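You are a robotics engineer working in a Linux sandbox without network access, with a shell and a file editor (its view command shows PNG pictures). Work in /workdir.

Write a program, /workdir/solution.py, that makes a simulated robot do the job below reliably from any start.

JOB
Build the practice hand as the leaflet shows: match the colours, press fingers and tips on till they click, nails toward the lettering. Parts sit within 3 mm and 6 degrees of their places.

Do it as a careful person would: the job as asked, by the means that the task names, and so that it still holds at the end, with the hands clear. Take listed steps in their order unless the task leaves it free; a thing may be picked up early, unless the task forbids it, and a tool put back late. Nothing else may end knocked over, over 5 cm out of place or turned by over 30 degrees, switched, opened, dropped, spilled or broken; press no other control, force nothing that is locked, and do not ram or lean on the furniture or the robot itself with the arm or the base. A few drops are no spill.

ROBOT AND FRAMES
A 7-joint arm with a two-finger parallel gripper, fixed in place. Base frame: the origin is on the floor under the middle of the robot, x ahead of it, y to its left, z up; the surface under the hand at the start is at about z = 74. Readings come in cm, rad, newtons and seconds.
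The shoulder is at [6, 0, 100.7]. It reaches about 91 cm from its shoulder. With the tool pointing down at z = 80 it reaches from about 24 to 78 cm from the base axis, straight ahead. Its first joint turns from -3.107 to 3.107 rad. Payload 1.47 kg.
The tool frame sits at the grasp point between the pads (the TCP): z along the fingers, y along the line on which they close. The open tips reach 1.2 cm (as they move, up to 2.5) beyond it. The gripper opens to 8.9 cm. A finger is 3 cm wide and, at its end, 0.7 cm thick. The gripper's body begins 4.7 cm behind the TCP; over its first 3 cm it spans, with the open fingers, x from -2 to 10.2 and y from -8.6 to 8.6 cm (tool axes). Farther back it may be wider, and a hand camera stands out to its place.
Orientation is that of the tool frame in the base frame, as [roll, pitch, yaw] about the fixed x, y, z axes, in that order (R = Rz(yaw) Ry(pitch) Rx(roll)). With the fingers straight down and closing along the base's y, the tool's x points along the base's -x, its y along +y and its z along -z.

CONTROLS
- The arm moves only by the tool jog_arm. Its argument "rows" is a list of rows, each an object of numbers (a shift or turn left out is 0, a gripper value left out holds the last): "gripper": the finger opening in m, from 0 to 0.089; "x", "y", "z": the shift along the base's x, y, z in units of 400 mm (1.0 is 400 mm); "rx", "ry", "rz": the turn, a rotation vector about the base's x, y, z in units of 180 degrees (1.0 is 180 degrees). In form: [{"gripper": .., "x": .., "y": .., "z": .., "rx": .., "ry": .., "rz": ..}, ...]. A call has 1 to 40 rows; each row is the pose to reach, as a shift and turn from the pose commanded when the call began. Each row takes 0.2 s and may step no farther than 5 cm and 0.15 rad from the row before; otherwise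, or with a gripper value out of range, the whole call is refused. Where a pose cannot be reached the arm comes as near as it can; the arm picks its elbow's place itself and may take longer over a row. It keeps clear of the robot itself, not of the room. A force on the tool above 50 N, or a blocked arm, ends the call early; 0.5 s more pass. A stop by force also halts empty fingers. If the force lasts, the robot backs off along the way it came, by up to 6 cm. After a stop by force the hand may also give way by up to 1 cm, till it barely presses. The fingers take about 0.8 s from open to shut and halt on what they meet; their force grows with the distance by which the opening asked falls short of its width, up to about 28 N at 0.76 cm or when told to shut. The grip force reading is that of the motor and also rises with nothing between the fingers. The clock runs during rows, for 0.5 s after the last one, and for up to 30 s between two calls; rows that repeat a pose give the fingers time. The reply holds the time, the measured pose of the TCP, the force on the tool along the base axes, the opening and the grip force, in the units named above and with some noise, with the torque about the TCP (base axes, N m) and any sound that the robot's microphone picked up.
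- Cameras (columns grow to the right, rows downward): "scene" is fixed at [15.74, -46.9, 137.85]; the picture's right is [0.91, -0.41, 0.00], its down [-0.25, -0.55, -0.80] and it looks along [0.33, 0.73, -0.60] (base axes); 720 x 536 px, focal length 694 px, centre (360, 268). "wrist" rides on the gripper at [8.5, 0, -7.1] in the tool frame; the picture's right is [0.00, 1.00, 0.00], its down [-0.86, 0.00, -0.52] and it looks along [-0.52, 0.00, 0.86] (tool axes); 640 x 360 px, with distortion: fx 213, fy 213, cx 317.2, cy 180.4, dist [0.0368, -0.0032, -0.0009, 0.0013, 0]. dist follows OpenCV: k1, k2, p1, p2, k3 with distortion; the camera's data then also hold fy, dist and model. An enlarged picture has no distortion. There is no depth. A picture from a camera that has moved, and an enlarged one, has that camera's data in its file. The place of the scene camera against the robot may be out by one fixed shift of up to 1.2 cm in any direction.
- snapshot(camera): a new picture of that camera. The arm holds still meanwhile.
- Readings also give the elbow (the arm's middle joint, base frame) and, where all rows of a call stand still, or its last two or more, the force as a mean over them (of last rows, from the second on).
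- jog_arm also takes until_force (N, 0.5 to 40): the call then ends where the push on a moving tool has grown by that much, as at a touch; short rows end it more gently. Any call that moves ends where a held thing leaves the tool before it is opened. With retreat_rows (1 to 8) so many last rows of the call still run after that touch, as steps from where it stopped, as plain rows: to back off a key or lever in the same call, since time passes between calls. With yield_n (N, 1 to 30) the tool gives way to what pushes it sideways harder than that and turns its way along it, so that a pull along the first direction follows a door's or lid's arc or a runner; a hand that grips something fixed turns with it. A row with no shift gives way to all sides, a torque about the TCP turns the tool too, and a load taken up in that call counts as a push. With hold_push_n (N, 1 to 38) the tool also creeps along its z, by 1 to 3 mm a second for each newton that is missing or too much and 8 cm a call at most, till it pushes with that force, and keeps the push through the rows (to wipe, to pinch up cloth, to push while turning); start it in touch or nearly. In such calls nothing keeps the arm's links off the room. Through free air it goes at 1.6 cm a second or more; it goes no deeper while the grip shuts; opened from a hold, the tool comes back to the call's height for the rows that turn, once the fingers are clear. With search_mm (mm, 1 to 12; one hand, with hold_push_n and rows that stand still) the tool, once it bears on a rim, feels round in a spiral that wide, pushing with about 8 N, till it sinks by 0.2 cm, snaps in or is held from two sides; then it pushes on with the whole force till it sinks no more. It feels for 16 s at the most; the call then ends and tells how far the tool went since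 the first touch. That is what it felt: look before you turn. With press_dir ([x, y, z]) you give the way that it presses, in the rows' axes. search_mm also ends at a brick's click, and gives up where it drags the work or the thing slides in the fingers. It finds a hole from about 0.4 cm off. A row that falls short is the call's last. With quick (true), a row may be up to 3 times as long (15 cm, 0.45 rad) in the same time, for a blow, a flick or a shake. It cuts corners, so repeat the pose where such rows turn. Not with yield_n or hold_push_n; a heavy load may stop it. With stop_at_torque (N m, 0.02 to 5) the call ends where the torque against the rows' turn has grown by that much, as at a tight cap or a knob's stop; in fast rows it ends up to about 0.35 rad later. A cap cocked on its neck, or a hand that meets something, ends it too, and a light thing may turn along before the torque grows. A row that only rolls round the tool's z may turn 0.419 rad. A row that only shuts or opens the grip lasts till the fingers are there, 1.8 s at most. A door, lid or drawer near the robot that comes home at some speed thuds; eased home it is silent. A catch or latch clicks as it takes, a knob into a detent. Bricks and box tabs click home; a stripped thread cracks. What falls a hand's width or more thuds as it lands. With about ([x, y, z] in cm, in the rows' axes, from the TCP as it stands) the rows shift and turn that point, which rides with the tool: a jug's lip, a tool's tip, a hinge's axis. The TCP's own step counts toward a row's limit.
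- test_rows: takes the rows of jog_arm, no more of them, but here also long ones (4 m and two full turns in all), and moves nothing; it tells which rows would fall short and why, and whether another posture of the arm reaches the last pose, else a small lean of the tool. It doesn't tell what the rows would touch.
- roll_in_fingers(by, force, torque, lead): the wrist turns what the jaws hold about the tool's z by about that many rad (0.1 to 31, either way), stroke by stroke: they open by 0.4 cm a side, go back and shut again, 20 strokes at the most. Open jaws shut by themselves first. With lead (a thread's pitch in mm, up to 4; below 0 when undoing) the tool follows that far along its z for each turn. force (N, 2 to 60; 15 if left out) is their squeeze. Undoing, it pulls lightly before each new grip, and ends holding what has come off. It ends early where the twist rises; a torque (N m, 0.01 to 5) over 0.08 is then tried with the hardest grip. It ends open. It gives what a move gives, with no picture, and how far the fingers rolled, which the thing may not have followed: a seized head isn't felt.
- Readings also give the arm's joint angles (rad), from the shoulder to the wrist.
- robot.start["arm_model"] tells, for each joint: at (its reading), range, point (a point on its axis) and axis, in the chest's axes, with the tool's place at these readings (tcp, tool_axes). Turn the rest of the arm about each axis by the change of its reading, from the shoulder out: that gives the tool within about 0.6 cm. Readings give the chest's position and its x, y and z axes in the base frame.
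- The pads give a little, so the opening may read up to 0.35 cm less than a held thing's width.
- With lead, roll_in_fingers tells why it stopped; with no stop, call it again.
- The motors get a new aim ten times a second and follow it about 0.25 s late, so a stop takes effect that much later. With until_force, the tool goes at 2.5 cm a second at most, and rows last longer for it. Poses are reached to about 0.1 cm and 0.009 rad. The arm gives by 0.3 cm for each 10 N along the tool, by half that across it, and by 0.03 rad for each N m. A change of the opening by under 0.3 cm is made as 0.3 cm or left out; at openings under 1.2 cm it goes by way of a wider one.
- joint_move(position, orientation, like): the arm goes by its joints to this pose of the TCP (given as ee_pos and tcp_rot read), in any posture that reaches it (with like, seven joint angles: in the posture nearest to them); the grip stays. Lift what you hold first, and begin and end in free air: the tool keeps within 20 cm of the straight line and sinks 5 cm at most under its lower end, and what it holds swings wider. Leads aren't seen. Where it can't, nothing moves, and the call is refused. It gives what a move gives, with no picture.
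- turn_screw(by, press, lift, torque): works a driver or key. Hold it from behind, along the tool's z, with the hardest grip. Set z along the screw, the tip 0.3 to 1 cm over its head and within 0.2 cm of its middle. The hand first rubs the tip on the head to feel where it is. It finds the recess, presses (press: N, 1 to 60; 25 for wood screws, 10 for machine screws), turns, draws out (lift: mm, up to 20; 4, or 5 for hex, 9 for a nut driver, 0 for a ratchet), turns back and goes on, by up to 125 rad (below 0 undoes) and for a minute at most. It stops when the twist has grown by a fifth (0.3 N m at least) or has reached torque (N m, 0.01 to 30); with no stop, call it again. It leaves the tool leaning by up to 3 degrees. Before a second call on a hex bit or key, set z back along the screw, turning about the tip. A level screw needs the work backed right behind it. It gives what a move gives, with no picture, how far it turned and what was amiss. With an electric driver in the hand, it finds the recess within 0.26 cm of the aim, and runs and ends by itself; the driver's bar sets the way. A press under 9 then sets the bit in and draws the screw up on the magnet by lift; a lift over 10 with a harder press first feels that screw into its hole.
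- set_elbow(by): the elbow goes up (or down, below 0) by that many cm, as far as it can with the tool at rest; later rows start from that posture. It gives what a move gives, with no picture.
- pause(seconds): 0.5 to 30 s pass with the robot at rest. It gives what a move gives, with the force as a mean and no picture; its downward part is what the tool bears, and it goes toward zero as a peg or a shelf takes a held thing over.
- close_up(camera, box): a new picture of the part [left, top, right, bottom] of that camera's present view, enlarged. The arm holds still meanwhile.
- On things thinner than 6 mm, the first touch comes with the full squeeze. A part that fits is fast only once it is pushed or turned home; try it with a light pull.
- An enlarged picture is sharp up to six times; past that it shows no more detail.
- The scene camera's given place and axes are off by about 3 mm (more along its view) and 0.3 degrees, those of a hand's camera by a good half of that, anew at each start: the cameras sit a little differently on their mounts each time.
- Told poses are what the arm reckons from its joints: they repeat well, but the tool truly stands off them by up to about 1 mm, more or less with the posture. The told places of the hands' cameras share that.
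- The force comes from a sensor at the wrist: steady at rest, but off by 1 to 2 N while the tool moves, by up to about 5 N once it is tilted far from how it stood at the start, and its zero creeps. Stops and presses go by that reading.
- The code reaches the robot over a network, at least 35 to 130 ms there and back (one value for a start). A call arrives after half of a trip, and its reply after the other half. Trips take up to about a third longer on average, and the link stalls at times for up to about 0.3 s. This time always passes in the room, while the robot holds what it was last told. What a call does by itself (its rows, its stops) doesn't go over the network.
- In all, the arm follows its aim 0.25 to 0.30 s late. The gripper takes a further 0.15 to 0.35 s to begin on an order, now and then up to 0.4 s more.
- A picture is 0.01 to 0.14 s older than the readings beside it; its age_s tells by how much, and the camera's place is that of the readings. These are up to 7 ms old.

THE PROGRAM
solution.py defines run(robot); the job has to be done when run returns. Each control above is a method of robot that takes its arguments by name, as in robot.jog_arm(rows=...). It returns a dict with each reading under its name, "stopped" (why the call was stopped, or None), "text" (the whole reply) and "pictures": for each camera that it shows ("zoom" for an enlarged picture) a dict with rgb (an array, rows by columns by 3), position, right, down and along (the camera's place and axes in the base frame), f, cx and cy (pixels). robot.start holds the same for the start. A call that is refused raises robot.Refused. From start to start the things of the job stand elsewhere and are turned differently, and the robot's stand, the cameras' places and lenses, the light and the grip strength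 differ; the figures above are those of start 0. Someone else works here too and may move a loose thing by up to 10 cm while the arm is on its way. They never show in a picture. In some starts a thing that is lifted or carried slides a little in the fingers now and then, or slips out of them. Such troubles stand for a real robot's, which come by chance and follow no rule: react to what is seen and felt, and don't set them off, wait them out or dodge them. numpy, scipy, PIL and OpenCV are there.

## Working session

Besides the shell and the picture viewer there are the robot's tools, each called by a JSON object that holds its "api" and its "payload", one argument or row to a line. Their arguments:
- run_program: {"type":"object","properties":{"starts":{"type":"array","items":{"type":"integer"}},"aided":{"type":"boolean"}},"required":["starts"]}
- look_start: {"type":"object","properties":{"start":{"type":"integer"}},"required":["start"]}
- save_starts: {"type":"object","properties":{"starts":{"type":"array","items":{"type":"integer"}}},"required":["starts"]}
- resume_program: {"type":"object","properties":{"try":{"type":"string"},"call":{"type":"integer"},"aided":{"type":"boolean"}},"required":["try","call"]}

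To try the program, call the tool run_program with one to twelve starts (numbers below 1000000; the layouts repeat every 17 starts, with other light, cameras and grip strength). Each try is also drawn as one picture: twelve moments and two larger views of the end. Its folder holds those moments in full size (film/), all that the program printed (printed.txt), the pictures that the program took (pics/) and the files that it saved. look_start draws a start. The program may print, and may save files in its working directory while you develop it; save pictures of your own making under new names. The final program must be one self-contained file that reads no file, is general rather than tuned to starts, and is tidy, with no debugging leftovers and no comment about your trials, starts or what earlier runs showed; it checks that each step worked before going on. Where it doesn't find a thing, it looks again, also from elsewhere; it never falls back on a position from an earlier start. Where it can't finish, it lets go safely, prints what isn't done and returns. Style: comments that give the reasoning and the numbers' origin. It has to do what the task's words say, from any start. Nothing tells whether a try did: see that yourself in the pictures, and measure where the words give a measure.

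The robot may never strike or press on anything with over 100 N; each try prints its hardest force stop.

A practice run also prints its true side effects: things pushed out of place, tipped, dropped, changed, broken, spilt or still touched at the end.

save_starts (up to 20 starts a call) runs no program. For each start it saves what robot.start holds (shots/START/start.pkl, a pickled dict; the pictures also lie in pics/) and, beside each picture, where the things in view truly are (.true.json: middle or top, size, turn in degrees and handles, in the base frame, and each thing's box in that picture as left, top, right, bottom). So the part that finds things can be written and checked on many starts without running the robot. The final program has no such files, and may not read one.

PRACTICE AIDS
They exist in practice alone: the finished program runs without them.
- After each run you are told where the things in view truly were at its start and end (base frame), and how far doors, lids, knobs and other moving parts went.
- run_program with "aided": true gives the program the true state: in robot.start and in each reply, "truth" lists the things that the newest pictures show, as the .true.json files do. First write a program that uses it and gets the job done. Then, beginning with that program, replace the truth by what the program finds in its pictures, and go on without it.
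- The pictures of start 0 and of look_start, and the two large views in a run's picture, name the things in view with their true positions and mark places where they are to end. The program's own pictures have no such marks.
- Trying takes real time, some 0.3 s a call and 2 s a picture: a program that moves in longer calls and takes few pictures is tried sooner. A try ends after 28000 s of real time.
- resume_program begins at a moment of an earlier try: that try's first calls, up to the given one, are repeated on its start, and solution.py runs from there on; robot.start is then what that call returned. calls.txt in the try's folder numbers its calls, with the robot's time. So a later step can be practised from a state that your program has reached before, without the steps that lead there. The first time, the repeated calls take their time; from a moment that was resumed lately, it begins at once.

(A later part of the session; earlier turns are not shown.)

```bash
cd /workdir && cat src/a_head.py src/b_shapes.py
```

```text
"""Builds the practice hand of the leaflet: ring, palm, thumb, its tip, fingers, tips.

Units are cm, degrees and newtons; a pose is a 4 x 4 matrix in the robot's base frame.
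"""
import functools
import itertools
from collections import Counter, namedtuple

import cv2
import numpy as np
from scipy.spatial import ConvexHull
from scipy.spatial.transform import Rotation

X, Y, Z = np.eye(3)


# ---------------------------------------------------------------- poses

def turn(axis, degrees):
    """The pose that turns about a unit axis through the origin."""
    return frame(cv2.Rodrigues(np.radians(degrees) * np.asarray(axis, float))[0])


def frame(axes=None, origin=(0, 0, 0)):
    pose = np.eye(4)
    if axes is not None:
        pose[:3, :3] = axes
    pose[:3, 3] = origin
    return pose


def shift(*xyz):
    return frame(origin=xyz[0] if len(xyz) == 1 else xyz)


def inverse(pose):
    return frame(pose[:3, :3].T, -pose[:3, :3].T @ pose[:3, 3])


def carry(pose, points):
    return np.asarray(points, float) @ pose[:3, :3].T + pose[:3, 3]


def unit(vector):
    return vector / np.maximum(np.linalg.norm(vector, axis=-1, keepdims=True), 1e-12)


def rotvec(axes):
    return Rotation.from_matrix(axes[:3, :3]).as_rotvec()


def heading(vector):
    return np.degrees(np.arctan2(vector[1], vector[0]))


def angle(a, b):
    return np.degrees(np.arccos(np.clip(unit(a) @ unit(b), -1, 1)))


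def apart(a, b):
    return np.linalg.norm(a[:3, 3] - b[:3, 3])


def twist(a, b):
    return np.degrees(np.linalg.norm(rotvec(inverse(a) @ b)))


def wrap(degrees):
    return (degrees + 180) % 360 - 180


def nudge(pose, step, about):
    """The pose shifted by step[:3] and turned by the rotation vector step[3:] about a point."""
    return shift(about + step[:3]) @ frame(cv2.Rodrigues(step[3:])[0]) @ shift(-about) @ pose


def upright(origin, yaw):
    return shift(origin) @ turn(Z, yaw)


def lying(origin, towards, roll=0.0):
    """A pose whose z is level and points to the heading; with no roll its -y is on top."""
    return shift(origin) @ turn(Z, towards - 90) @ turn(X, -90) @ turn(Z, roll)


# ---------------------------------------------------------------- shapes

class Solid:
    """A rigid shape: a union of convex pieces (colour, corners), and sharp edges on its faces
    (start, end, the face's normal) that show within its outline.  Its outline is trusted
    from the height lowest up."""

    def __init__(self, pieces, creases=(), lowest=-np.inf):
        self.lowest = lowest
        self.colours = [colour for colour, _ in pieces]
        self.corners = [np.asarray(corners, float) for _, corners in pieces]
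        self.creases = list(creases)
        self.planes = [np.unique(ConvexHull(c).equations.round(4), axis=0).astype(np.float32)
                       for c in self.corners]
        self.balls = [(c.mean(0), np.linalg.norm(c - c.mean(0), axis=1).max())
                      for c in self.corners]
        self.points = np.vstack(self.corners)
        self.middle = (self.points.min(0) + self.points.max(0)) / 2
        self.radius = np.linalg.norm(self.points - self.middle, axis=1).max()

    def contains(self, pose, points):
        local = carry(inverse(pose), points)
        return np.any([np.all(local @ planes[:, :3].T + planes[:, 3] < 0, axis=1)
                       for planes in self.planes], axis=0)

    def cast(self, pose, eye, rays):
        """How far each unit ray goes till it meets the shape, and which piece it meets."""
        eye, rays = carry(inverse(pose), eye), rays @ pose[:3, :3]
        depth, met = np.full(len(rays), np.inf), np.full(len(rays), -1)
        for piece, (planes, (centre, radius)) in enumerate(zip(self.planes, self.balls)):
            along = rays @ (centre - eye)
            near = np.flatnonzero(np.sum((centre - eye) ** 2) - along ** 2 < radius ** 2)
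            if not len(near):
                continue
            slope = rays[near].astype(np.float32) @ planes[:, :3].T
            slope[np.abs(slope) < 1e-7] = 1e-7
            reach = -(planes[:, :3] @ eye + planes[:, 3]).astype(np.float32) / slope
            enter = np.where(slope < 0, reach, -np.inf).max(1)
            leave = np.where(slope > 0, reach, np.inf).min(1)
            hit = (enter < leave) & (enter > 0) & (enter < depth[near])
            depth[near[hit]], met[near[hit]] = enter[hit], piece
        return depth, met


def oval(z, a, b=None, x=0.0, power=2.0, count=24):
    """A level ring of points; a power over 2 makes it squarer than an ellipse."""
    t = np.arange(count) * 2 * np.pi / count
    c, s = (np.sign(v) * np.abs(v) ** (2 / power) for v in (np.cos(t), np.sin(t)))
    return np.column_stack([x + a * c, (a if b is None else b) * s, np.full(count, float(z))])


def block(xs, ys, zs):
    return np.array(list(itertools.product(xs, ys, zs)), float)


def loft(colour, rings):
    return [(colour, np.vstack(pair)) for pair in zip(rings, rings[1:])]


def rectangle(a, b, z, normal):
    corners = np.array([[a, b, z], [-a, b, z], [-a, -b, z], [a, -b, z]], float)
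    return [(corners[i - 1], corners[i], normal) for i in range(4)]


def peg(colour, x, z, radius=None, height=None):
    radius, height = radius or PEG_RADIUS, height or PEG_HEIGHT
    return colour, np.vstack([oval(z, radius, x=x, count=16),
                              oval(z + height - PEG_CHAMFER[1], radius, x=x, count=16),
                              oval(z + height, radius - PEG_CHAMFER[0], x=x, count=16)])


# The kit's sizes, measured in enlarged pictures.  Each part has its origin in the middle of
# its underside and z up as it is built in; the nails and the lettering face -y.
COLOURS = ("red", "orange", "green", "blue", "purple")
PEG_RADIUS, PEG_HEIGHT, PEG_CHAMFER = 0.4, 1.1, (0.11, 0.16)
FINGER_LENGTH = dict(red=2.2, orange=4.2, green=5.4, blue=4.7, purple=2.83)
FINGER_RADII = dict(red=(1.075, 1.0), orange=(0.96, 0.88), green=(0.96, 0.88),
                    blue=(0.96, 0.88), purple=(0.87, 0.81))      # at the foot and at the top
FINGER_SWELL = (-0.02, 0.04)           # off that taper at 0.28 and 0.62 of the length
TIP_RADIUS = dict(red=1.01, orange=0.89, green=0.89, blue=0.89, purple=0.815)
TIP_PROFILE = ((0.05, 1.0), (1.5, 0.99), (2.11, 0.886), (2.51, 0.66), (2.73, 0.354))
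NAIL_OUTLINE = ((0.94, 0.51), (1.2, 0.76), (1.8, 0.725), (2.6, 0.785), (3.22, 0.63), (3.64, 0.32))
NAIL_RISE, NAIL_BEND, NAIL_THICK = 0.1, 0.585, 0.08
PALM_PEGS = dict(red=(-6.2, 5.6), orange=(-3.3, 9.0), green=(-1.1, 9.0),
                 blue=(1.1, 9.0), purple=(3.3, 9.0))              # x and z of their feet
PALM_PROFILE = ((0.0, 2.5, 1.8), (1.2, 2.46, 1.79), (2.3, 2.7, 1.73), (3.5, 3.26, 1.7),
                (5.3, 4.1, 1.6), (7.55, 4.5, 1.45), (9.0, 4.47, 1.13))     # z and the half axes
PALM_POWER = 2.85
STUMP_PROFILE = ((1.87, -2.2, 0.96, 1.14), (3.55, -4.4, 1.6, 1.35), (4.75, -5.48, 1.6, 1.27),
                 (5.6, -6.18, 1.13, 1.1))                         # z, x, and the half axes
RING_SIZE, RING_POWER = (2.9, 2.2, 1.4), 2.6
RING_PROFILE = ((0.0, 0.13), (0.3, 0.0), (1.1, 0.0), (1.4, 0.13))          # z and the inset
SLOT = (1.15, 0.55)
BASE_SIZE, BASE_CROWN = (7.75, 6.2, 1.5), 1.8      # its top is domed
POST, POST_CHAMFER = (1.1, 0.5, 5.4), (0.15, 0.22)
BOARD_THICK = 0.8
# The two boards: half sizes, and their pins' places, radius and height.
BOARDS = (((9.5, 12.5), [(x, y) for x in (-6, 0, 6) for y in (7.8, -2.7)]
           + [(x, y) for x in (-3, 3) for y in (2.8, -7.2)], 0.35, 0.8),
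          ((9.0, 10.0), [(1.0, 4.5)], 0.5, 1.6))


def finger_solid(colour):
    length, (foot, top) = FINGER_LENGTH[colour], FINGER_RADII[colour]
    waist, knuckle = (oval(s * length, foot + (top - foot) * s + swell)
                      for s, swell in zip((0.28, 0.62), FINGER_SWELL))
    return Solid([("skin", np.vstack([oval(0, foot - 0.04), oval(0.05, foot), waist])),
                  ("skin", np.vstack([waist, knuckle, oval(length - 0.05, top),
                                      oval(length, top - 0.04)])),
                  peg(colour, 0, length)])


def tip_solid(colour):
    r = TIP_RADIUS[colour]
    body = np.vstack([oval(0, r - 0.04)] + [oval(z, r * k) for z, k in TIP_PROFILE])

    def nail_line(across):
        return [[across * half * r, -r - NAIL_RISE + inner + NAIL_BEND * r * (across * half) ** 2, z]
                for z, half in NAIL_OUTLINE for inner in (0, NAIL_THICK)]

    return Solid([("skin", body)] + loft(colour, [nail_line(t) for t in np.linspace(-1, 1, 5)]))


def palm_solid():
    return Solid(loft("skin", [oval(z, a, b, power=PALM_POWER, count=32)
                               for z, a, b in PALM_PROFILE])
                 + loft("skin", [oval(z, a, b, x) for z, x, a, b in STUMP_PROFILE])
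                 + [peg(colour, x, z) for colour, (x, z) in PALM_PEGS.items()])


def ring_solid():
    a, b, height = RING_SIZE
    rings = [oval(z, a - inset, b - inset, power=RING_POWER, count=40) for z, inset in RING_PROFILE]
    # The lower half of the polished rim mirrors what the ring lies on.
    return Solid([("gold", np.vstack(rings))], rectangle(*SLOT, height, Z), lowest=height / 2)


def base_solid():
    a, b, height = BASE_SIZE
    x, y, top = POST
    c, drop = POST_CHAMFER
    disc = np.vstack([oval(0, a - 0.3, b - 0.3, count=64), oval(height, a, b, count=64),
                      oval(BASE_CROWN, 0.4 * a, 0.4 * b)])
    post = np.vstack([block((-x, x), (-y, y), (BASE_CROWN, top - drop)),
                      block((c - x, x - c), (c - y, y - c), (top,))])
    return Solid([("black", disc), (None, post)],
                 rectangle(x - c, y - c, top, Z) + rectangle(x, y, top - drop, Z))


def board_solid(half_sizes):
    a, b = half_sizes
    return Solid([("board", block((-a, a), (-b, b), (0, BOARD_THICK)))])


def pins_solid(places, radius, height):
    return Solid([(None, peg(None, x, BOARD_THICK, radius, height)[1] + [0, y, 0]) for x, y in places])


def leaflet_solid():
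    """A tent card with its origin in the middle of its front edge."""
    return Solid([("white", [(x, y, z) for x in (-21, 21) for y, z in ((0, 0), (13.4, 26.5), (19.3, 0))])])


# The jaws in the tool frame, from enlarged pictures: a rubber pad on a plate with a rib behind.
# Each layer: half width, from and to (out from the pad's face), set-back at the tip, rounding.
JAW_LAYERS = ((1.465, 0.0, 0.2, 0.11, 0.28), (1.58, 0.2, 0.7, 0.0, 0.34), (0.8, 0.7, 1.35, 0.95, 0.02))
JAW_LENGTH, JAW_LINK, JAW_PIVOT = 4.1, 5.45, (0.93, -2.95)


def jaw_tip(opening):
    """How far the tips reach beyond the TCP: the jaws swing on parallel links."""
    return JAW_PIVOT[1] + np.sqrt(JAW_LINK ** 2 - (opening / 2 - JAW_PIVOT[0]) ** 2)


def jaws_solid(opening):
    tip, pieces = jaw_tip(opening), []
    for side, (half, inner, outer, back, r) in itertools.product((-1, 1), JAW_LAYERS):
        edge = [(half, tip - JAW_LENGTH)] + [(half - r + r * np.cos(t), tip - back - r + r * np.sin(t))
                                             for t in np.radians([0, 30, 60, 90])]
        pieces.append(("black" if half > 1 else None, [(x * sign, side * (opening / 2 + y), z) for x, z in edge
                                 for sign in (-1, 1) for y in (inner, outer)]))
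    return Solid(pieces, lowest=tip - 2.5)


def hand_pieces(opening):
    """The rest of the hand in the tool frame, as convex pieces with 2 mm to spare."""
    swing = np.degrees(np.arcsin((opening / 2 - JAW_PIVOT[0]) / JAW_LINK))
    tip, half = jaw_tip(opening), opening / 2
    knuckle = carry(shift(0, 3.5, -8.8) @ turn(X, -swing),
                    [[0, -1.5, 0], [0, 1.3, -0.5], [0, 3.0, 4.4], [0, 2.6, 5.2], [0, -1.5, 6.0]])[:, 1:]
    finger = [(half + 0.3, tip - 3.4), (half + 1.9, tip - 3.4), (half + 3.4, tip - 5.2),
              (half + 0.3, tip - 6.0)]
    links = [np.array([(x, side * y, z) for y, z in profile for x in (-1.6, 1.6)])
             for side in (-1, 1) for profile in (knuckle, finger)]
    body = np.vstack([block((-2.3, 2.3), (-5.2, 5.2), (-4.5,)), block((-3.9, 3.9), (-5.2, 5.2), (-15,))])
    box = block((-5.6, -3.0), (-1.8, 1.8), (-7.7, -12.1))
    camera = np.array([(x, y, -z) for x, z in ((7.1, 7.4), (9.5, 6.1), (11.1, 8.8), (8.8, 10.2))
                       for y in (-1.6, 1.6)])
    bracket = np.vstack([block((8.5,), (-1, 1), (-8.3, -10.3)), block((3.0,), (-1, 1), (-12, -14.2))])
    flange = np.vstack([oval(z, 4.3, 6.2, count=12) for z in (-15, -19)])
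    return links + [body, box, camera, bracket, flange]


def knuckles_solid(opening):
    """The links and the body behind the jaws, which hide a part of the hand camera's view."""
    return Solid([(None, piece) for piece in hand_pieces(opening)[:5]])
```

```bash
cd /workdir && cat src/g_room.py src/h_plan.py
```

```text
# ---------------------------------------------------------------- room to move

def surface(pieces, spacing):
    """Points all over convex pieces, about so far apart."""
    points = []
    for corners in pieces:
        for triangle in corners[ConvexHull(corners).simplices]:
            n = int(np.linalg.norm(triangle - np.roll(triangle, 1, 0), axis=1).max() / spacing) + 1
            i, j = np.triu_indices(n + 1)
            points.append(np.column_stack([i, j - i, n - j]) @ triangle / n)
    points = np.vstack(points)
    first = np.unique(np.round(points / (0.8 * spacing)), axis=0, return_index=True)[1]
    return np.vstack([points[first], *pieces]).astype(np.float32)


@functools.lru_cache(maxsize=None)
def hand_points(millimetres):
    opening = millimetres / 10
    return np.vstack([surface(jaws_solid(opening).corners, 0.3), surface(hand_pieces(opening), 0.8)])


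def hand_at(tool, opening):
    return carry(tool, hand_points(round(10 * opening)))


class Clutter:
    """Height maps of the floor (table and boards) and of what stands on it.  What clears them
    at some pose can also come straight down to that pose."""
    CELL = 0.125
    MARGINS = (0.125, 0.25, 0.5, 1.0, 2.0)

    def __init__(self, things, boards, level):
        corners = np.vstack([carry(pose, solid.points) for solid, pose in things + boards] or [Z])
        self.corner = corners.min(0)[:2] - 10
        self.count = 8 * (1 + (corners.max(0)[:2] + 10 - self.corner).astype(int))
        self.floor = self.widen(self.draw(boards, level), 2)
        self.tops, top, done = [], self.draw(things, 0), 0
        for cells in (round(margin / self.CELL) for margin in self.MARGINS):
            top, done = self.widen(top, cells - done), cells
            self.tops.append(top)
        # For the arm's links: cells of 1 cm, widened by 7 cm in all.
        self.coarse = self.widen(np.maximum(top[::8, ::8], self.floor[::8, ::8]), 5)

    def draw(self, things, ground):
        heights = np.full(self.count, ground, np.float32)
        for solid, pose in things:
            for corners, planes in zip(solid.corners, solid.planes):
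                corners, planes = carry(pose, corners), planes @ inverse(pose)
                cells = (corners[:, :2] - self.corner) / self.CELL - 0.5
                low = cells.min(0).astype(int)
                mask = np.zeros(cells.max(0).astype(int) + 2 - low, np.uint8)
                hull = cv2.convexHull(np.round(16 * (cells - low)[:, ::-1]).astype(np.int32))
                i, j = (np.argwhere(cv2.fillConvexPoly(mask, hull, 1, shift=4)) + low).T
                places = np.column_stack([self.corner + self.CELL * (np.column_stack([i, j]) + 0.5),
                                          np.zeros(len(i)), np.ones(len(i))])
                roofs = planes[planes[:, 2] > 0.3]
                top = np.min(-places @ roofs.T / roofs[:, 2], axis=1, initial=corners[:, 2].max())
                heights[i, j] = np.maximum(heights[i, j], top)
        return heights

    @staticmethod
    def widen(heights, cells):
        for i in range(cells):      # squares and crosses in turn make nearly a disc
            heights = cv2.dilate(heights, cv2.getStructuringElement(
                cv2.MORPH_RECT if i % 2 == 0 else cv2.MORPH_CROSS, (3, 3)))
        return heights

    def cells(self, points):
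        return tuple(np.clip((points[:, :2] - self.corner) / self.CELL, 0, self.count - 1).astype(int).T)

    def gap(self, points):
        """The least height of the points over the floor."""
        return np.min(points[:, 2] - self.floor[self.cells(points)])

    def room(self, points):
        """The widest of the margins that all the points keep from the things."""
        cells, kept = self.cells(points), 0.0
        for margin, top in zip(self.MARGINS, self.tops):
            if np.any(points[:, 2] < top[cells] + margin):
                break
            kept = margin
        return kept

    def spares(self, chain, joints):
        """Whether the wrist and the forearm, 6.5 cm in radius at most, keep clear."""
        tool, points, _ = chain.forward(joints)
        line = np.vstack([carry(tool, [[0, 0, -22], [0, 0, -25]]), np.linspace(points[4], points[3], 9)])
        i, j = self.cells(line)
        return np.all(line[:, 2] > self.coarse[i // 8, j // 8] + 7.5)


LEVEL = 0.12      # a slope: the longest finger has 0.14 with one end on a board's edge


class World:
    """What is known to stand on the table."""

    def __init__(self):
        self.level = 74.0
        self.parts = make_parts()
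        self.base, self.ring, self.palm = self.parts[:3]
        self.base.built = self.base.home = self.base.right = True
        self.boards, self.fixtures = [], []

    def things(self, *without):
        return self.fixtures + [(part.solid, part.pose) for part in self.parts
                                if part.pose is not None and part not in without]

    def clutter(self, *without):
        return Clutter(self.things(*without), self.boards, self.level)

    def loose(self, near, within, *without):
        """The loose parts within so many cm of a point, the nearest first."""
        away = {part: np.linalg.norm((part.centre() - near)[:2]) for part in self.parts
                if part.pose is not None and not part.built and part not in without}
        return sorted((part for part in away if away[part] < within), key=away.get)

    def table(self):
        """Points that span the part of the table on which things may be set down: the boards lie
        side by side along its front, with 40 cm of it to either side and 7 cm before them."""
        first, second = (pose[:3, 3] for _, pose in self.boards)
        around = carry(turn(Z, heading(first - second)), block((-20, 20), (-3, 3), (0,)))
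        return np.vstack([carry(pose, solid.points) + more for solid, pose in self.boards for more in around])[:, :2]

    def floor(self, points):
        """The height of what a part would lie on at each point: table, board or base."""
        heights = np.full(np.shape(points)[:-1], self.level)
        for solid, pose in self.boards:
            on = np.all(np.abs(carry(inverse(pose), points)[..., :2]) < solid.points.max(0)[:2], axis=-1)
            heights = np.where(on, self.level + BOARD_THICK, heights)
        if self.base.pose is not None:
            out = np.linalg.norm(carry(inverse(self.base.pose), points)[..., :2] / BASE_SIZE[:2], axis=-1)
            dome = np.interp(out, (0.4, 1), (BASE_CROWN, BASE_SIZE[2]))
            heights = np.where(out < 1, self.level + dome, heights)
        return heights

    def gap(self, part, pose):
        """How far a part at a pose is over the floor.  One that stands or lies level rests on
        what is under its middle; one that leans, on whatever it meets first."""
        points = carry(pose, part.solid.points)
        leans = LEVEL < abs(pose[2, 2]) < np.sqrt(1 - LEVEL ** 2)
        return np.min(points[:, 2] - self.floor(points if leans else part.centre(pose)))

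    def settle(self, part, pose, eye):
        """A loose part's pose, slid along the line of sight till it rests on the floor."""
        sight = part.centre(pose) - eye
        poses = [shift(rise * sight / sight[2]) @ pose for rise in sorted(np.arange(-2, 2, 0.1), key=abs)]
        return min(poses, key=lambda pose: max(0.15, abs(self.gap(part, pose))))

    def on_floor(self, part, pose, cm=np.inf):
        """A prior for a loose part within so many cm of a pose.  Pictures from above tell its
        height and its pitch far worse than the floor does, unless it lies on other things."""
        centre, level = part.centre(pose), part.kind in ("finger", "tip") and abs(pose[2, 2]) < LEVEL
        if level:       # its taper lets the far end down by 1 to 3 degrees
            pitch = unit(np.cross(Z, pose[:3, 2])) * (pose[2, 2] + 0.03)
            pose = nudge(pose, np.append([0, 0, 0], pitch), centre)
        gap = self.gap(part, pose)
        known = 0.25 if abs(gap) > 0.4 else 0.04 if pose[2, 2] > 0.99 else 0.08
        rests = resting(part, shift(-gap * (gap < 0.4) * Z) @ pose, known, 0.04 if level else 0.15)
        return lambda new: np.append(rests(new), (part.centre(new) - centre)[:2] / cm)

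    def on_seat(self, part, cm, yaw=1.0):
        """A prior for a part that is built in, within so many cm and degrees of yaw of where it
        was last seen.  Its height is that of its seat."""
        guess = part.pose.copy()
        guess[2, 3] = self.level if part is self.base else self.seat(part)[2, 3]
        lean = dict(base=0.05, ring=0.2, palm=0.3).get(part.kind, 0.6)
        return near(guess, [cm, cm, 0.03], [lean, lean, yaw])

    def host(self, part):
        """What a part goes onto."""
        if part.kind == "tip":
            return next(p for p in self.parts if p.kind == "finger" and p.colour == part.colour)
        return self.palm if part.kind == "finger" else self.base

    def move(self, part, pose):
        """Notes a part's new pose; what is built onto it goes along."""
        for other in self.parts[1:]:
            if other.built and part.built and self.host(other) is part:
                self.move(other, pose @ inverse(part.pose) @ other.pose)
        part.pose = pose

    def askew(self, part):
        """By how many degrees a tip's nail is turned from the lettering."""
        return heading((inverse(self.base.pose) @ part.pose)[:3, 0]) * (part.kind == "tip")

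    def depth(self, part):
        """How far the post or the peg stands up from a part's seat."""
        ring = POST[2] - BASE_CROWN
        return dict(ring=ring, palm=ring - RING_SIZE[2]).get(part.kind, PEG_HEIGHT)

    def seat(self, part):
        """The pose that a part is to have, on its host as that stands now."""
        if part.kind in ("ring", "palm"):
            return self.base.pose @ shift(0, 0, BASE_CROWN + RING_SIZE[2] * (part.kind == "palm"))
        palm = self.palm.pose if self.palm.built else self.seat(self.palm)
        x, z = PALM_PEGS[part.colour]
        seat = palm @ shift(x, 0, z)
        if part.kind == "tip":
            finger = self.host(part)
            top = (finger.pose if finger.built else seat) @ shift(0, 0, FINGER_LENGTH[part.colour])
            seat = frame(seat[:3, :3], top[:3, 3])
        return seat


# ---------------------------------------------------------------- planning

# use: "fit" goes on to the seat; "stand" sets a lying part upright; "shift" moves it as it is.
Grasp = namedtuple("Grasp", "merit use tool held width opening joints", defaults=(None, None))


def pinches(pose, line, across, leans, depths, bite=0.26):
    """Ways to pinch a part along a line in it (two ends), the jaws closing along across:
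    (tool, lean, length of the line between the pads).  The pads' lower corner goes so deep
    under the line's middle; the hand leans to either side, its camera up or down.  The line
    counts where the tips reach past it by bite: the rubber ends 1.1 mm short of them, and
    another 1.5 mm are for errors."""
    line = carry(pose, np.linspace(*line, 21))
    length = np.linalg.norm(line[-1] - line[0])
    up = pose[:3, 2] if abs(pose[2, 2]) > 0.7 else np.cross(pose[:3, 2], across)
    up = unit(up) * np.sign(up[2])
    grip = frame(np.column_stack([np.cross(across, up), across, up]), line[10])
    places = np.arange(-length / 2 - 0.5, length / 2 + 2.6, 0.25)
    for side, lean, x, depth in itertools.product((0, 180), leans, places, depths):
        tips = grip @ turn(Z, side) @ shift(x, 0, -depth) @ turn(Y, lean) @ shift(-1.58, 0, 0) @ DOWN
        local = carry(inverse(tips), line)
        covered = length * np.mean((np.abs(local[:, 0]) < 1.3) & (local[:, 2] < -bite))
        if covered > 0.4:
            for camera in (0, 180):
                yield tips @ turn(Z, camera), lean, covered


def drop(held, opening):
    """How far a part falls from a hand that stands it up and goes down till it touches."""
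    return max(0.0, -hand_at(inverse(held), opening)[:, 2].min())


def grasps(part, pose, aside=0.0):
    """All ways to take a part at a pose, whatever is around it, the best first.
    aside: how far along the part's x the pads are to lie when it is fitted."""
    found, lies = [], abs(pose[2, 2]) < 0.7

    def add(merit, use, tips, width, pose=pose):
        tool = tips @ shift(0, 0, -jaw_tip(width))
        found.append(Grasp(merit, use, tool, inverse(tool) @ pose, width))

    def add_lying(line, across, width, leans, depths, fall):
        for tips, lean, covered in pinches(pose, line, across, leans, depths):
            add(min(covered, 1.5) - 0.02 * lean - 4, "shift", tips, width)
            if angle(tips[:3, 2], -pose[:3, 2]) < 71:
                falls = drop(found[-1].held, width)
                if falls < fall:
                    add(min(covered, 1.1) - 0.8 * falls / fall, "stand", tips, width)

    if part.kind in ("finger", "tip"):
        if part.kind == "finger":
            width, top = sum(FINGER_RADII[part.colour]) + 0.06, FINGER_LENGTH[part.colour] - 0.1
        else:       # a tip narrows from 1.7 cm up; its nail stands out to one side
            width, top = 2 * TIP_RADIUS[part.colour] + NAIL_RISE, 1.7
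        if lies:
            line, across = (0.1 * Z, top * Z), unit(np.cross(Z, pose[:3, 2]))
            add_lying(line, across, width, (0, 12, 25, 30, 36, 45), (0.9, 0.75, 0.6), 0.9)
            # Beside a pin or a board's edge the jaws get down no farther than to its axis.  The
            # rubber still holds a round part 20 degrees above its widest, enough to move it.
            for depth in np.arange(0.45, -0.2, -0.1):
                for tips, lean, covered in pinches(pose, line, across, (0, 10), (depth,), -0.18):
                    add(min(covered, 1.5) - 0.02 * lean + 3 * depth - 6, "shift", tips, width)
            return sorted(found, key=lambda g: -g.merit)
        # In the hand the jaws must close from front to back, or the neighbours are in the way.
        low = max(0.3, top - 3.4)
        middle = -NAIL_RISE / 2 * (part.kind == "tip")
        for yaw in range(0, 360, 15):
            turned = pose @ turn(Z, yaw)
            if part.kind == "finger" or yaw == 0:
                for camera in (0, 180):
                    add(0, "fit", turned @ tool_pose((aside, middle, low), camera), width, turned)
            for lean in (0, 25):
                add(-3 - 0.02 * lean, "shift", turned @ tool_pose((0, 0, low + 0.03 * lean), 0, -lean), width)
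    elif part.kind == "ring":
        for yaw in range(0, 180, 15):
            # Across a diagonal the ring may turn in the jaws: such a grip only moves it.
            uses = ((0, "fit"), (-3, "shift")) if yaw % 90 == 0 else ((-4, "shift"),)
            across = (pose @ turn(Z, yaw))[:3, 0]
            width = np.ptp(part.solid.points @ turn(Z, yaw)[:3, 0])
            for tips, lean, covered in pinches(pose, (0.35 * Z, 1.1 * Z), across,
                                               (0, 15, 30, 40, 50, 58), (0.55, 0.7)):
< truncated lines 289-328 >
...)
                    and self.distance(self.chain.forward(joints)[1][4]) > 18):
                return joints

    def present(self):
        """The arm's posture as it would be with the elbow up."""
        joints = self.chain.solve(self.arm.aim, self.arm.joints)
        return self.arm.joints if joints is None else joints

    def load(self, tool, opening, cargo):
        """The points of the hand and of what it holds, given as (solid, pose in the tool)."""
        points = hand_at(tool, opening)
        return np.vstack([points, carry(tool @ cargo[1], cargo[0].points)]) if cargo else points

    def above(self, tool, opening, cargo, clutter, least):
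        """The lowest pose over one, by least or more, from which the hand is free to travel."""
        for rise in np.arange(least, 30):
            points = self.load(shift(rise * Z) @ tool, opening, cargo)
            if clutter.room(points) >= 1 and clutter.gap(points) > 1.5:
                break
        return shift(rise * Z) @ tool

    def reach(self, tool, opening, cargo, clutter):
        """The posture for a pose that the arm can also come down to; or None."""
        joints = self.posture(tool, clutter)
        if joints is not None and self.posture(self.above(tool, opening, cargo, clutter, 5),
                                               clutter, joints) is not None:
            return joints

    def leg(self, start, end, clutter, cargo, opening):
        """The tool's poses, a row apart, while the joints turn evenly from one (pose, joint
        angles) to another; or None if that way is not clear."""
        change = end[1] - start[1]
        shares = np.linspace(0, 1, 4 + int(np.abs(change[:6]).max() / 0.04 + abs(change[6]) / 0.2))
        errors = [pose[:3, 3] - self.chain.forward(joints)[0][:3, 3] for pose, joints in (start, end)]

        def at(share):
            error = (1 - share) * errors[0] + share * errors[1]
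            return shift(error) @ self.chain.forward(start[1] + share * change)[0]

        tools = [at(share) for share in shares]
        for share, tool in zip(shares[1:-1], tools[1:-1]):
            # The margin grows with the distance from the ends.
            spare = min(2.0, 0.4 * apart(tool, start[0]), 0.4 * apart(tool, end[0]))
            points = self.load(shift(-spare * Z) @ tool, opening, cargo)
            if (clutter.room(points) < 0.5 or clutter.gap(points) < 0.8
                    or not clutter.spares(self.chain, start[1] + share * change)):
                return None
        # On the way down the tool goes at half speed: there the table would back a knock.
        rows = np.cumsum([0] + [max(apart(a, b) / 4.0, twist(a, b) / 7, (a[2, 3] - b[2, 3]) / 2.0)
                                for a, b in zip(tools, tools[1:])])
        marks = np.linspace(0, rows[-1], int(rows[-1]) + 2)[1:-1]
        # The arm lags and would cut the corner at the end: it gets a row to catch up.
        return [at(share) for share in np.interp(marks, rows, shares)] + [end[0]] * 2

    def route(self, goal, joints, clutter, cargo, opening):
        """The poses of a clear way to a goal, as low as it may be: up, across and down."""
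        ends = ((self.arm.aim, self.present()), (goal, joints))
        for height in min(self.arm.tool[2, 3], goal[2, 3]) + np.array([0, 4, 8, 12, 17, 23, 30, 38]):
            stops = [ends[0]]
            for tool, angles in ends:
                rise = height - tool[2, 3]
                inward = unit((self.chain.shoulder - tool[:3, 3]) * [1, 1, 0])
                for back in (0, 0.3 * rise, 0.7 * rise) * bool(rise > 1):
                    raised = shift(rise * Z + back * inward) @ tool
                    there = self.chain.solve(raised, angles)
                    if there is not None and abs(there[6] - angles[6]) < 1 and self.chain.easy(there, 0.2):
                        stops.append((raised, there))
                        break
            stops.append(ends[1])
            poses = []
            for start, end in zip(stops, stops[1:]):
                leg = self.leg(start, end, clutter, cargo, opening)
                if leg is None:
                    break
                poses += leg
            else:
                return poses[:-1]

    def viewpoint(self, target, yaw, slant, distance, off, clutter, cargo=None, screens=()):
        """A free pose and posture with the camera at a distance from a target, as near as may be
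        to a yaw and to a slant of its line of sight (toward the camera's side).  That line runs
        at least off degrees from the fingers' direction, and past the screens."""
        wishes = itertools.product(range(-180, 180, 15), (0, 12, 24, 36, 48, -12, -24, -36, -48), (0, 5, 11))
        best = (np.inf, None)
        for cost, turned, slanted, more in sorted(
                (abs(turned) / 40 + abs(slanted - slant) / 25 + more / 6, turned, slanted, more)
                for turned, slanted, more in wishes):
            if cost >= best[0] - 0.2:
                break
            # The picture begins at -9 degrees; beyond 24 a held thing may be in the way.
            tool = tool_pose((0, 0, 0), yaw + turned, np.clip(0, off - slanted, 24 - slanted))
            sight = (turn(Z, yaw + turned) @ turn(Y, -slanted))[:3, 2]
            eye = target + (distance + more) * sight
            tool = shift(eye - self.arm.camera(tool)[:3, 3]) @ tool
            points = self.load(tool, self.arm.opening, cargo)
            if (clutter.room(points) >= 2 and clutter.gap(points) > 2
                    and first_met(screens, eye, -sight[None])[0][0] > distance + more - 1.2):
                joints = self.posture(tool, clutter)
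                if joints is not None and cost + 2 * self.chain.strain(joints) < best[0]:
                    best = cost + 2 * self.chain.strain(joints), (tool, joints)
        return best[1]

    def seats(self, part, held, clutter, slack=0.0):
        """The tool poses and postures that put a held part in its seat, the handiest first."""
        found = []
        for yaw in (0, 180) if part.kind == "ring" else (0,):
            tool = self.world.seat(part) @ turn(Z, yaw) @ inverse(held)
            joints = self.posture(tool, clutter, slack=slack)
            over = shift(6 * Z) @ tool
            if (joints is not None and self.posture(over, clutter, joints, slack) is not None
                    and clutter.room(hand_at(shift(9 * Z * (part.kind in ("finger", "tip"))) @ tool, 5)) > 0):
                found.append((tool, joints))
        return sorted(found, key=lambda t: self.chain.strain(t[1]))

    def aside(self, part):
        """The pads are nearly as wide as the gap between two neighbours: keep off a tall one."""
        if part.kind not in ("finger", "tip"):
            return 0.0
        seat = self.world.seat(part)
        tall = [carry(inverse(seat), p.pose[:3, 3])[0] for p in self.world.parts[3:] if p.built
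                and p.colour != part.colour and carry(p.pose, p.solid.points)[:, 2].max() > seat[2, 3] + 0.3]
        tall += [2.0] * (part.colour == "red")          # the palm stands beside the thumb
        return -0.25 * sum({np.sign(x) for x in tall if abs(x) < 2.6})

    def grasp(self, part, pose=None, uses=("fit", "stand", "shift"), like=None, within=180, clutter=None):
        """The best grasp that has room, is in reach and leads on; or None.  Of good ones it takes
        one that is turned little from the pose like, and by within degrees at most."""
        misses, pose = (part.misses, part.pose) if pose is None else ([], pose)
        clutter = clutter or self.world.clutter(part)
        own = Clutter([(part.solid, pose)], [], 0)
        fair, postures = [], {}
        for grasp in grasps(part, pose, self.aside(part)):
            if fair and grasp.merit < max(g.merit for g in fair):
                break
            turned = 0 if like is None else twist(like, grasp.tool)
            shut = hand_at(grasp.tool, grasp.width)
            if grasp.use not in uses or turned > within or clutter.gap(shut) < 0.06:
                continue
            room, opening = 0, None
            for gap in (0.6, 0.4, 0.28):
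                wide = min(grasp.width + 2 * gap + 0.4 * (part.kind == "palm"), 8.8)
                points = hand_at(grasp.tool, wide)
                free = min(clutter.room(points), clutter.room(shut), own.room(points), gap - 0.1)
                if free > room and clutter.gap(points) > 0.06:
                    room, opening = free, wide
            if not room:
                continue
            key = (grasp.use == "fit", *np.round([grasp.tool[:3, :2], grasp.held[:3, :2]], 2).ravel())
            if key not in postures:
                joints = self.reach(grasp.tool, opening, None, clutter)
                onward = [joints] if joints is None or grasp.use != "fit" else [
                    there for _, there in self.seats(part, grasp.held, clutter)]
                postures[key] = (joints, onward[0]) if onward else (None, None)
            joints, onward = postures[key]
            if joints is not None:
                missed = sum(twist(miss, grasp.tool) < 4 and apart(miss, grasp.tool) < 0.45 for miss in misses)
                cost = (1.5 * (0.5 - room) + 1.5 * missed + 0.003 * turned
                        + self.chain.strain(joints) + self.chain.strain(onward))
                fair.append(grasp._replace(merit=grasp.merit - cost, opening=opening, joints=joints))
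        return max(fair, key=lambda g: g.merit, default=None)

    def blocker(self, part, *waiting):
        """A loose part that can be taken and has to go before another can; or None."""
        around = self.world.loose(part.centre(), 14, part, *waiting)
        for count, other in enumerate(around, 1):
            if self.grasp(part, clutter=self.world.clutter(part, *around[:count])):
                return other if self.grasp(other, uses=("stand", "shift")) else self.blocker(other, part, *waiting)

    def regrip(self, part):
        """A grasp of a part that is on its seat, like the one that put it there; or None.  The
        hand leans if it has to: over the thumb its body would meet the tip of the next finger."""
        clutter, found = self.world.clutter(part), []
        for grasp, lean in itertools.product(grasps(part, part.pose, self.aside(part)), (0, 15, -15, 30, -30)):
            if grasp.use == "fit" and twist(grasp.tool @ grasp.held, part.pose) < 1:
                pads = shift(0, 0, jaw_tip(grasp.width))
                tool = shift(0.02 * abs(lean) * Z) @ grasp.tool @ pads @ turn(Y, lean) @ inverse(pads)
                wide = grasp.width + 1
                body = hand_at(tool, wide)[hand_at(np.eye(4), wide)[:, 2] < -2]
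                joints = self.reach(tool, wide, None, clutter) if clutter.room(body) >= 0.25 else None
                if joints is not None:
                    found.append(Grasp(-abs(lean) - twist(tool, self.arm.tool) / 20, "fit", tool,
                                       inverse(tool) @ part.pose, grasp.width, wide, joints))
        return max(found, key=lambda grasp: grasp.merit, default=None)

    def spots(self, part, clutter, radius, near):
        """Flat, free places on the table, the most suitable first."""
        corners = self.world.table()
        hull = ConvexHull(corners).equations
        found = []
        for place in block(*(np.arange(a, b, 1.5) for a, b in zip(corners.min(0), corners.max(0))), (0,)):
            inside = -np.max(hull[:, :2] @ place[:2] + hull[:, 2])
            away = self.distance(place)
            if inside > radius and 34 < away < 78:
                place[2] = self.world.floor(place)
                foot, wide = (place + oval(0, r, count=12) for r in (radius, radius + 1.0))
                level = np.all(self.world.floor(wide) == place[2])
                room = min(clutter.room(place + 2.1 * Z + oval(0, r, count=16)) for r in (0, radius, radius + 1))
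                if level and room >= 1 and clutter.room(np.vstack([place, foot, wide]) + 0.3 * Z) >= 0.25:
                    # A part within 10 cm of another may be in the way when that one is taken.
                    crowd = sum(10 - np.linalg.norm((other.centre() - place)[:2])
                                for other in self.world.loose(place, 10, part))
                    awkward = 0.1 * max(0, away - 54) + 0.05 * max(0, self.bearing(place) - 65)
                    found.append((0.05 * np.linalg.norm(place - near) + awkward + 0.2 * crowd
                                  - 0.5 * room - 0.2 * min(inside, 8), place))
        return [place for _, place in sorted(found, key=lambda t: t[0])]

    def landing(self, part, grasp):
        """Where to set a held part down: the tool's pose and posture there, or None."""
        clutter = self.world.clutter(part)
        if grasp.use == "stand" or abs((grasp.tool @ grasp.held)[2, 2]) > 0.7:
            attitude = np.eye(4)
        else:       # it stays lying, but level
            was = grasp.tool @ grasp.held
            attitude = turn(unit(np.cross(was[:3, 2], Z)), angle(was[:3, 2], Z) - 90) @ frame(was[:3, :3])
        shape = carry(attitude, part.solid.points)
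        lowest = shape[shape[:, 2] < shape[:, 2].min() + 0.5]
        middle = np.append((lowest.min(0) + lowest.max(0))[:2] / 2, shape[:, 2].min())
        radius = np.linalg.norm((lowest - middle)[:, :2], axis=1).max() + 0.7
        attitude = shift(-middle) @ attitude
        falls = drop(grasp.held, grasp.width) if grasp.use == "stand" else 0.0
        tried, possible = [(miss @ grasp.held)[:3, 3] for miss in part.misses], []
        for place in self.spots(part, clutter, radius, self.arm.tool[:3, 3]):
            if any(np.linalg.norm(place - other) < 2.5 for other in tried) or len(possible) > 60:
                continue
            tried.append(place)
            ways = []
            for yaw in range(0, 360, 15):
                pose = upright(place, yaw) @ attitude
                tool = shift(falls * Z) @ pose @ inverse(grasp.held)
                points = self.load(tool, min(grasp.width + 1.2, 8.8), (part.solid, grasp.held))
                if clutter.room(points) >= 1 and clutter.gap(points) > -0.3:
                    joints = self.reach(tool, grasp.width, (part.solid, grasp.held), clutter)
                    if joints is not None:
                        way = np.abs(joints - self.present()) @ [2, 2, 1, 2, 1, 1, 0.5]
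                        ways.append((way + 5 * self.chain.strain(joints), pose, tool, joints))
            for _, pose, tool, joints in sorted(ways, key=lambda t: t[0])[:5]:
                # The part may turn a little as it is let go, and must still be good to take.
                if all(self.grasp(part, upright(place, more) @ shift(-place) @ pose, ("fit", "stand"),
                                  clutter=clutter) for more in (-10, 10)):
                    return tool, joints
                possible.append((tool, joints))
        return possible[0] if possible else None
```

```bash
cd /workdir && sed -n 76,128p src/h_plan.py; cat src/e_arm.py src/f_robot.py
```

```text
    elif part.kind == "ring":
        for yaw in range(0, 180, 15):
            # Across a diagonal the ring may turn in the jaws: such a grip only moves it.
            uses = ((0, "fit"), (-3, "shift")) if yaw % 90 == 0 else ((-4, "shift"),)
            across = (pose @ turn(Z, yaw))[:3, 0]
            width = np.ptp(part.solid.points @ turn(Z, yaw)[:3, 0])
            for tips, lean, covered in pinches(pose, (0.35 * Z, 1.1 * Z), across,
                                               (0, 15, 30, 40, 50, 58), (0.55, 0.7)):
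                off = abs(carry(inverse(tips), carry(pose, 0.7 * Z))[0])
                for merit, use in uses * bool(off < 1.0):
                    add(merit + covered - 0.02 * lean - 0.3 * off + 0.14 * (5.8 - width), use, tips, width)
    else:
        pegs, pegs_width = (9.1 * Z, 9.9 * Z), 2 * (PALM_PEGS["purple"][0] + PEG_RADIUS)
        if lies:
            add_lying(pegs, pose[:3, 0], pegs_width, (55, 60, 65), (0.7, 0.85, 1.0), 0.3)
            add_lying((0.1 * Z, 1.4 * Z), pose[:3, 0], 2 * PALM_PROFILE[0][1], (25, 35, 45), (0.6, 0.9), 1.5)
        else:
            for yaw, lean in itertools.product((0, 180), (0, 10, 20, 30, 40, -10, -20, -30, -40)):
                tips = pose @ tool_pose((0, 0, 7.0), yaw, lean) @ shift(0, 0, 2.0)
                add(-0.03 * abs(lean), "fit", tips, 3.2)
                add(-0.03 * abs(lean) - 3, "shift", tips, 3.2)
            for tips, lean, covered in pinches(pose, pegs, pose[:3, 0], (0, 15, 25, 35, 45), (0.35, 0.5)):
                add(covered - 0.02 * lean - 4.5, "shift", tips, pegs_width)
    return sorted(found, key=lambda g: -g.merit)


class Planner:
    """Finds postures, paths, grasps and free places."""

    def __init__(self, arm, world):
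        self.arm, self.chain, self.world = arm, arm.chain, world

    def bearing(self, point):
        return heading(point - self.chain.shoulder)

    def distance(self, point):
        return np.linalg.norm((point - self.chain.shoulder)[:2])

    def posture(self, tool, clutter, guess=None, slack=0.0):
        """Easy joint angles for a pose, with the arm clear of the table and of its own stand;
        or None."""
        ahead = np.radians(self.bearing(tool[:3, 3]))
        if np.linalg.norm(carry(tool, -24.7 * Z) - self.chain.shoulder) > 73:      # the links' length
            return None
        guesses = [[ahead, 0.5, 0, 1.5, roll, 1.1, 0] for roll in (0, 1.5, -1.5)]
        for start in guesses if guess is None else [guess]:
            joints = self.chain.solve(tool, start)
            if (joints is not None and self.chain.easy(joints, slack) and clutter.spares(self.chain, joints)
                    and self.distance(self.chain.forward(joints)[1][4]) > 18):
                return joints

    def present(self):
        """The arm's posture as it would be with the elbow up."""


# ---------------------------------------------------------------- the arm's kinematics

class Chain:
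    """The arm's joints, from robot.start["arm_model"]."""
    MAST = 1.7        # rad of the first joint: beyond it the elbow meets the mast on the stand

    def __init__(self, start):
        model = start["arm_model"]
        chest = frame(np.array(start["chest axes"]).T, start["chest position"])
        self.zero = np.array(model["at"])
        self.low, self.high = np.array(model["range"]).T
        self.points = carry(chest, model["point"])
        self.axes = unit(np.array(model["axis"]) @ chest[:3, :3].T)
        self.tool = chest @ frame(Rotation.from_matrix(np.array(model["tool_axes"]).T).as_matrix(),
                                  model["tcp"])
        self.shoulder = self.points[0]

    def forward(self, joints):
        """The tool's pose, and a point on each joint's axis and that axis."""
        axes, origin = np.eye(3), np.zeros(3)
        points, directions = np.empty((7, 3)), np.empty((7, 3))
        for i, change in enumerate(joints - self.zero):
            points[i], directions[i] = axes @ self.points[i] + origin, axes @ self.axes[i]
            axes = axes @ cv2.Rodrigues(change * self.axes[i])[0]
            origin = points[i] - axes @ self.points[i]
        return frame(axes, origin) @ self.tool, points, directions

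    def easy(self, joints, slack=0.0):
        """Whether the elbow is up and bent, the wrist bent the usual way and all joints are off
        their stops.  Between such postures the arm moves without flips."""
        return (joints[0] < self.MAST + slack and abs(joints[2]) < 1.0 and joints[3] > 0.7 - slack
                and abs(joints[4]) < 2.6 and joints[5] > 0.25 - slack and abs(joints[6]) < 2.85 + slack)

    @staticmethod
    def strain(joints):
        """A cost for postures near the mast (with the elbow up, as the arm will have it), a
        stretched elbow, a straight wrist or the wrist's stops."""
        return (1.5 * max(0, joints[0] + 0.7 * joints[2] - 1.65) + 0.5 * max(0, 1.0 - joints[3])
                + 0.3 * max(0, abs(joints[4]) - 1.2) + 0.5 * max(0, 0.6 - joints[5])
                + 0.02 * abs(joints[6]) + 0.4 * max(0, abs(joints[6]) - 2.2))

    def solve(self, pose, joints, margin=0.06):
        """Joint angles for a pose, from a first guess on, or None.  The spare freedom goes to
        keeping the elbow up (the third joint near zero) and off the mast."""
        joints = np.array(joints, float)
        for attempt in range(40):
            tool, points, axes = self.forward(joints)
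            # 30 cm weigh as much as a radian.
            error = np.append((pose[:3, 3] - tool[:3, 3]) / 30,
                              cv2.Rodrigues(pose[:3, :3] @ tool[:3, :3].T)[0])
            if attempt > 3 + 6 * (joints[0] > self.MAST - 0.2) and np.abs(error).max() < 1e-3:
                return joints
            slope = np.hstack([np.cross(axes, tool[:3, 3] - points) / 30, axes]).T
            back = slope.T @ np.linalg.inv(slope @ slope.T + 1e-3 * np.eye(6))
            wish = np.zeros(7)
            wish[[0, 2]] = -np.array([3 * max(0, joints[0] - self.MAST + 0.2), 0.4 * joints[2]]) * (attempt < 12)
            step = back @ (error - slope @ wish) + wish
            joints += step * min(1, 0.5 / (np.abs(step).max() + 1e-9))
            joints[[4, 6]] = np.radians(wrap(np.degrees(joints[[4, 6]])))
            joints[:6] = np.clip(joints, self.low + margin, self.high - margin)[:6]
        return None


# ---------------------------------------------------------------- the robot

DOWN = np.diag([-1.0, 1, -1, 1])


def tool_pose(tcp, yaw, tilt=0.0):
    """Fingers down, the camera on the side away from the heading yaw; a tilt swings the
    fingers toward the camera's side, which lifts the camera."""
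    return shift(tcp) @ turn(Z, yaw) @ turn(Y, tilt) @ DOWN


def camera_pose(picture):
    axes = np.array([picture["right"], picture["down"], picture["along"]]).T
    return frame(Rotation.from_matrix(axes).as_matrix(), picture["position"])


class Arm:
    """The controls, with poses as matrices."""

    def __init__(self, robot):
        self.robot, self.chain, self.clicks = robot, Chain(robot.start), 0
        self.note(robot.start)
        self.lens = robot.start["pictures"]["wrist"]
        self.mount, self.gains = inverse(self.tool) @ camera_pose(self.lens), np.ones(3)
        self.calibrated = False

    def note(self, reply, aim=None, underway=False):
        """Takes in a reply.  Rows count from the commanded pose, the aim, and the tool scatters
        about that by 0.5 mm; so the aim is kept as long as the tool bears it out."""
        self.reply = reply
        self.tool = frame(Rotation.from_euler("xyz", reply["tcp_rot"]).as_matrix(), reply["ee_pos"])
        self.joints, self.opening = np.array(reply["joint angles"]), reply["opening"]
        self.clicks += any(sound in str(reply.get("heard")) for sound in ("snap", "click"))
        kept = aim is not None and not reply["stopped"] and (
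            underway or apart(aim, self.tool) < 0.14 and twist(aim, self.tool) < 0.8)
        self.aim, self.still = aim if kept else self.tool, False

    def settle(self):
        """The reply to a move comes while the tool still swings by up to 1 mm: waits for it to
        stand.  The next rows then count from where it really is."""
        if not self.still:
            self.note(self.robot.pause(seconds=0.5))
            self.still = True

    def jog(self, *stops, opening=None, step=4.8, **options):
        """Straight moves from stop to stop, in rows of so many cm at most."""
        poses = []
        for start, end in zip((self.aim, *stops), stops):
            move = np.append(end[:3, 3] - start[:3, 3], rotvec(end @ inverse(start)))
            count = int(max(np.linalg.norm(move[:3]) / step, np.linalg.norm(move[3:]) / 0.145)) + 1
            poses += [nudge(start, move * (i + 1) / count, start[:3, 3]) for i in range(count)]
        grip = {} if opening is None else dict(gripper=float(np.clip(opening / 100, 0, 0.089)))
        while poses:
            moves = [np.append((pose[:3, 3] - self.aim[:3, 3]) / 40, rotvec(pose @ inverse(self.aim)) / np.pi)
                     for pose in poses[:40]]
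            # A rotation vector flips at half a turn: end the call before that.
            moves = list(itertools.takewhile(lambda move: np.linalg.norm(move[3:]) < 0.95, moves))
            rows = [dict(zip(("x", "y", "z", "rx", "ry", "rz"), move.tolist()), **grip) for move in moves]
            aim, poses = poses[len(rows) - 1], poses[len(rows):]
            self.note(self.robot.jog_arm(rows=rows, **options), aim, bool(poses))
            if self.reply["stopped"]:
                return

    def grip(self, opening):
        self.jog(self.aim, opening=opening)

    def push(self, newtons, rows=5):
        """Pushes straight down with a force, for so many rows.  Under load the arm strays outward
        and the palm tips on its post: the tool has to give way sideways, or a part jams."""
        self.note(self.robot.jog_arm(rows=[dict(z=0.0)] * rows, hold_push_n=newtons, yield_n=2,
                                     press_dir=[0, 0, -1]))

    def camera(self, tool=None):
        return (self.tool if tool is None else tool) @ self.mount

    def view(self, point, radius):
        """An enlarged picture from the hand's camera that shows a ball about a point."""
        self.settle()
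        local = carry(inverse(self.camera()), point)
        flat = local[:2] / max(local[2], 1.0)
        lens = self.lens
        middle = [lens["cx"], lens["cy"]] + lens["f"] * flat * (1 + lens["dist"][0] * (flat @ flat))
        size = np.array(lens["rgb"].shape[1::-1])
        wanted = lens["f"] * radius / max(local[2], 1.0) * np.sqrt(1 + flat @ flat)
        half = size * np.clip(wanted / size[1], 1 / 12, 1 / 2)     # sharp up to six times
        middle = np.clip(middle, half, size - half)
        reply = self.robot.close_up(camera="wrist", box=np.append(middle - half, middle + half).tolist())
        # The camera's place comes from the tool's pose, not from the picture's data: the two
        # differ by about 1 mm, and it is the tool that has to be aimed.
        hand = [(jaws_solid(self.opening), self.tool), (knuckles_solid(self.opening), self.tool)]
        return View(reply["pictures"]["zoom"], self.camera(), self.gains, hand)

    def calibrate(self):
        """Finds how the hand's camera sits on its mount, from the jaws that it sees."""
        self.grip(4.0)
        view = self.view(carry(self.tool, [0, 0, 1.8]), 1.9)
        jaws, view.hand = view.hand[0], []
        # The mount is told to 0.2 degrees, but only to 2 or 3 mm.
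        seen, quality = fit(*jaws, [view], near(self.tool, 0.3, 0.05),
                            reaches=(0.5, 0.4, 0.3, 0.2, 0.1, 0.05, 0.04))
        TRACE("jaws", quality, (inverse(self.tool) @ seen)[:3, 3])
        if quality > 0.6:
            self.mount, self.calibrated = inverse(seen) @ view.pose, True
        self.grip(8.9)

    def lift_elbow(self):
        """The arm lets its elbow drift sideways, and then its wrist may flip: sets it up again."""
        best = self.chain.solve(self.tool, self.joints)
        if best is not None:
            sag = self.chain.forward(best)[1][3, 2] - self.chain.forward(self.joints)[1][3, 2]
            if sag > 0.6:
                self.note(self.robot.set_elbow(by=float(sag) + 2), self.aim)
                TRACE("elbow", sag, self.joints - best)

    def swing(self, pose, joints):
        """Goes to a pose by the joints, which also sets the posture."""
        self.note(self.robot.joint_move(
            position=pose[:3, 3].tolist(), like=joints.tolist(),
            orientation=Rotation.from_matrix(pose[:3, :3]).as_euler("xyz").tolist()))
```

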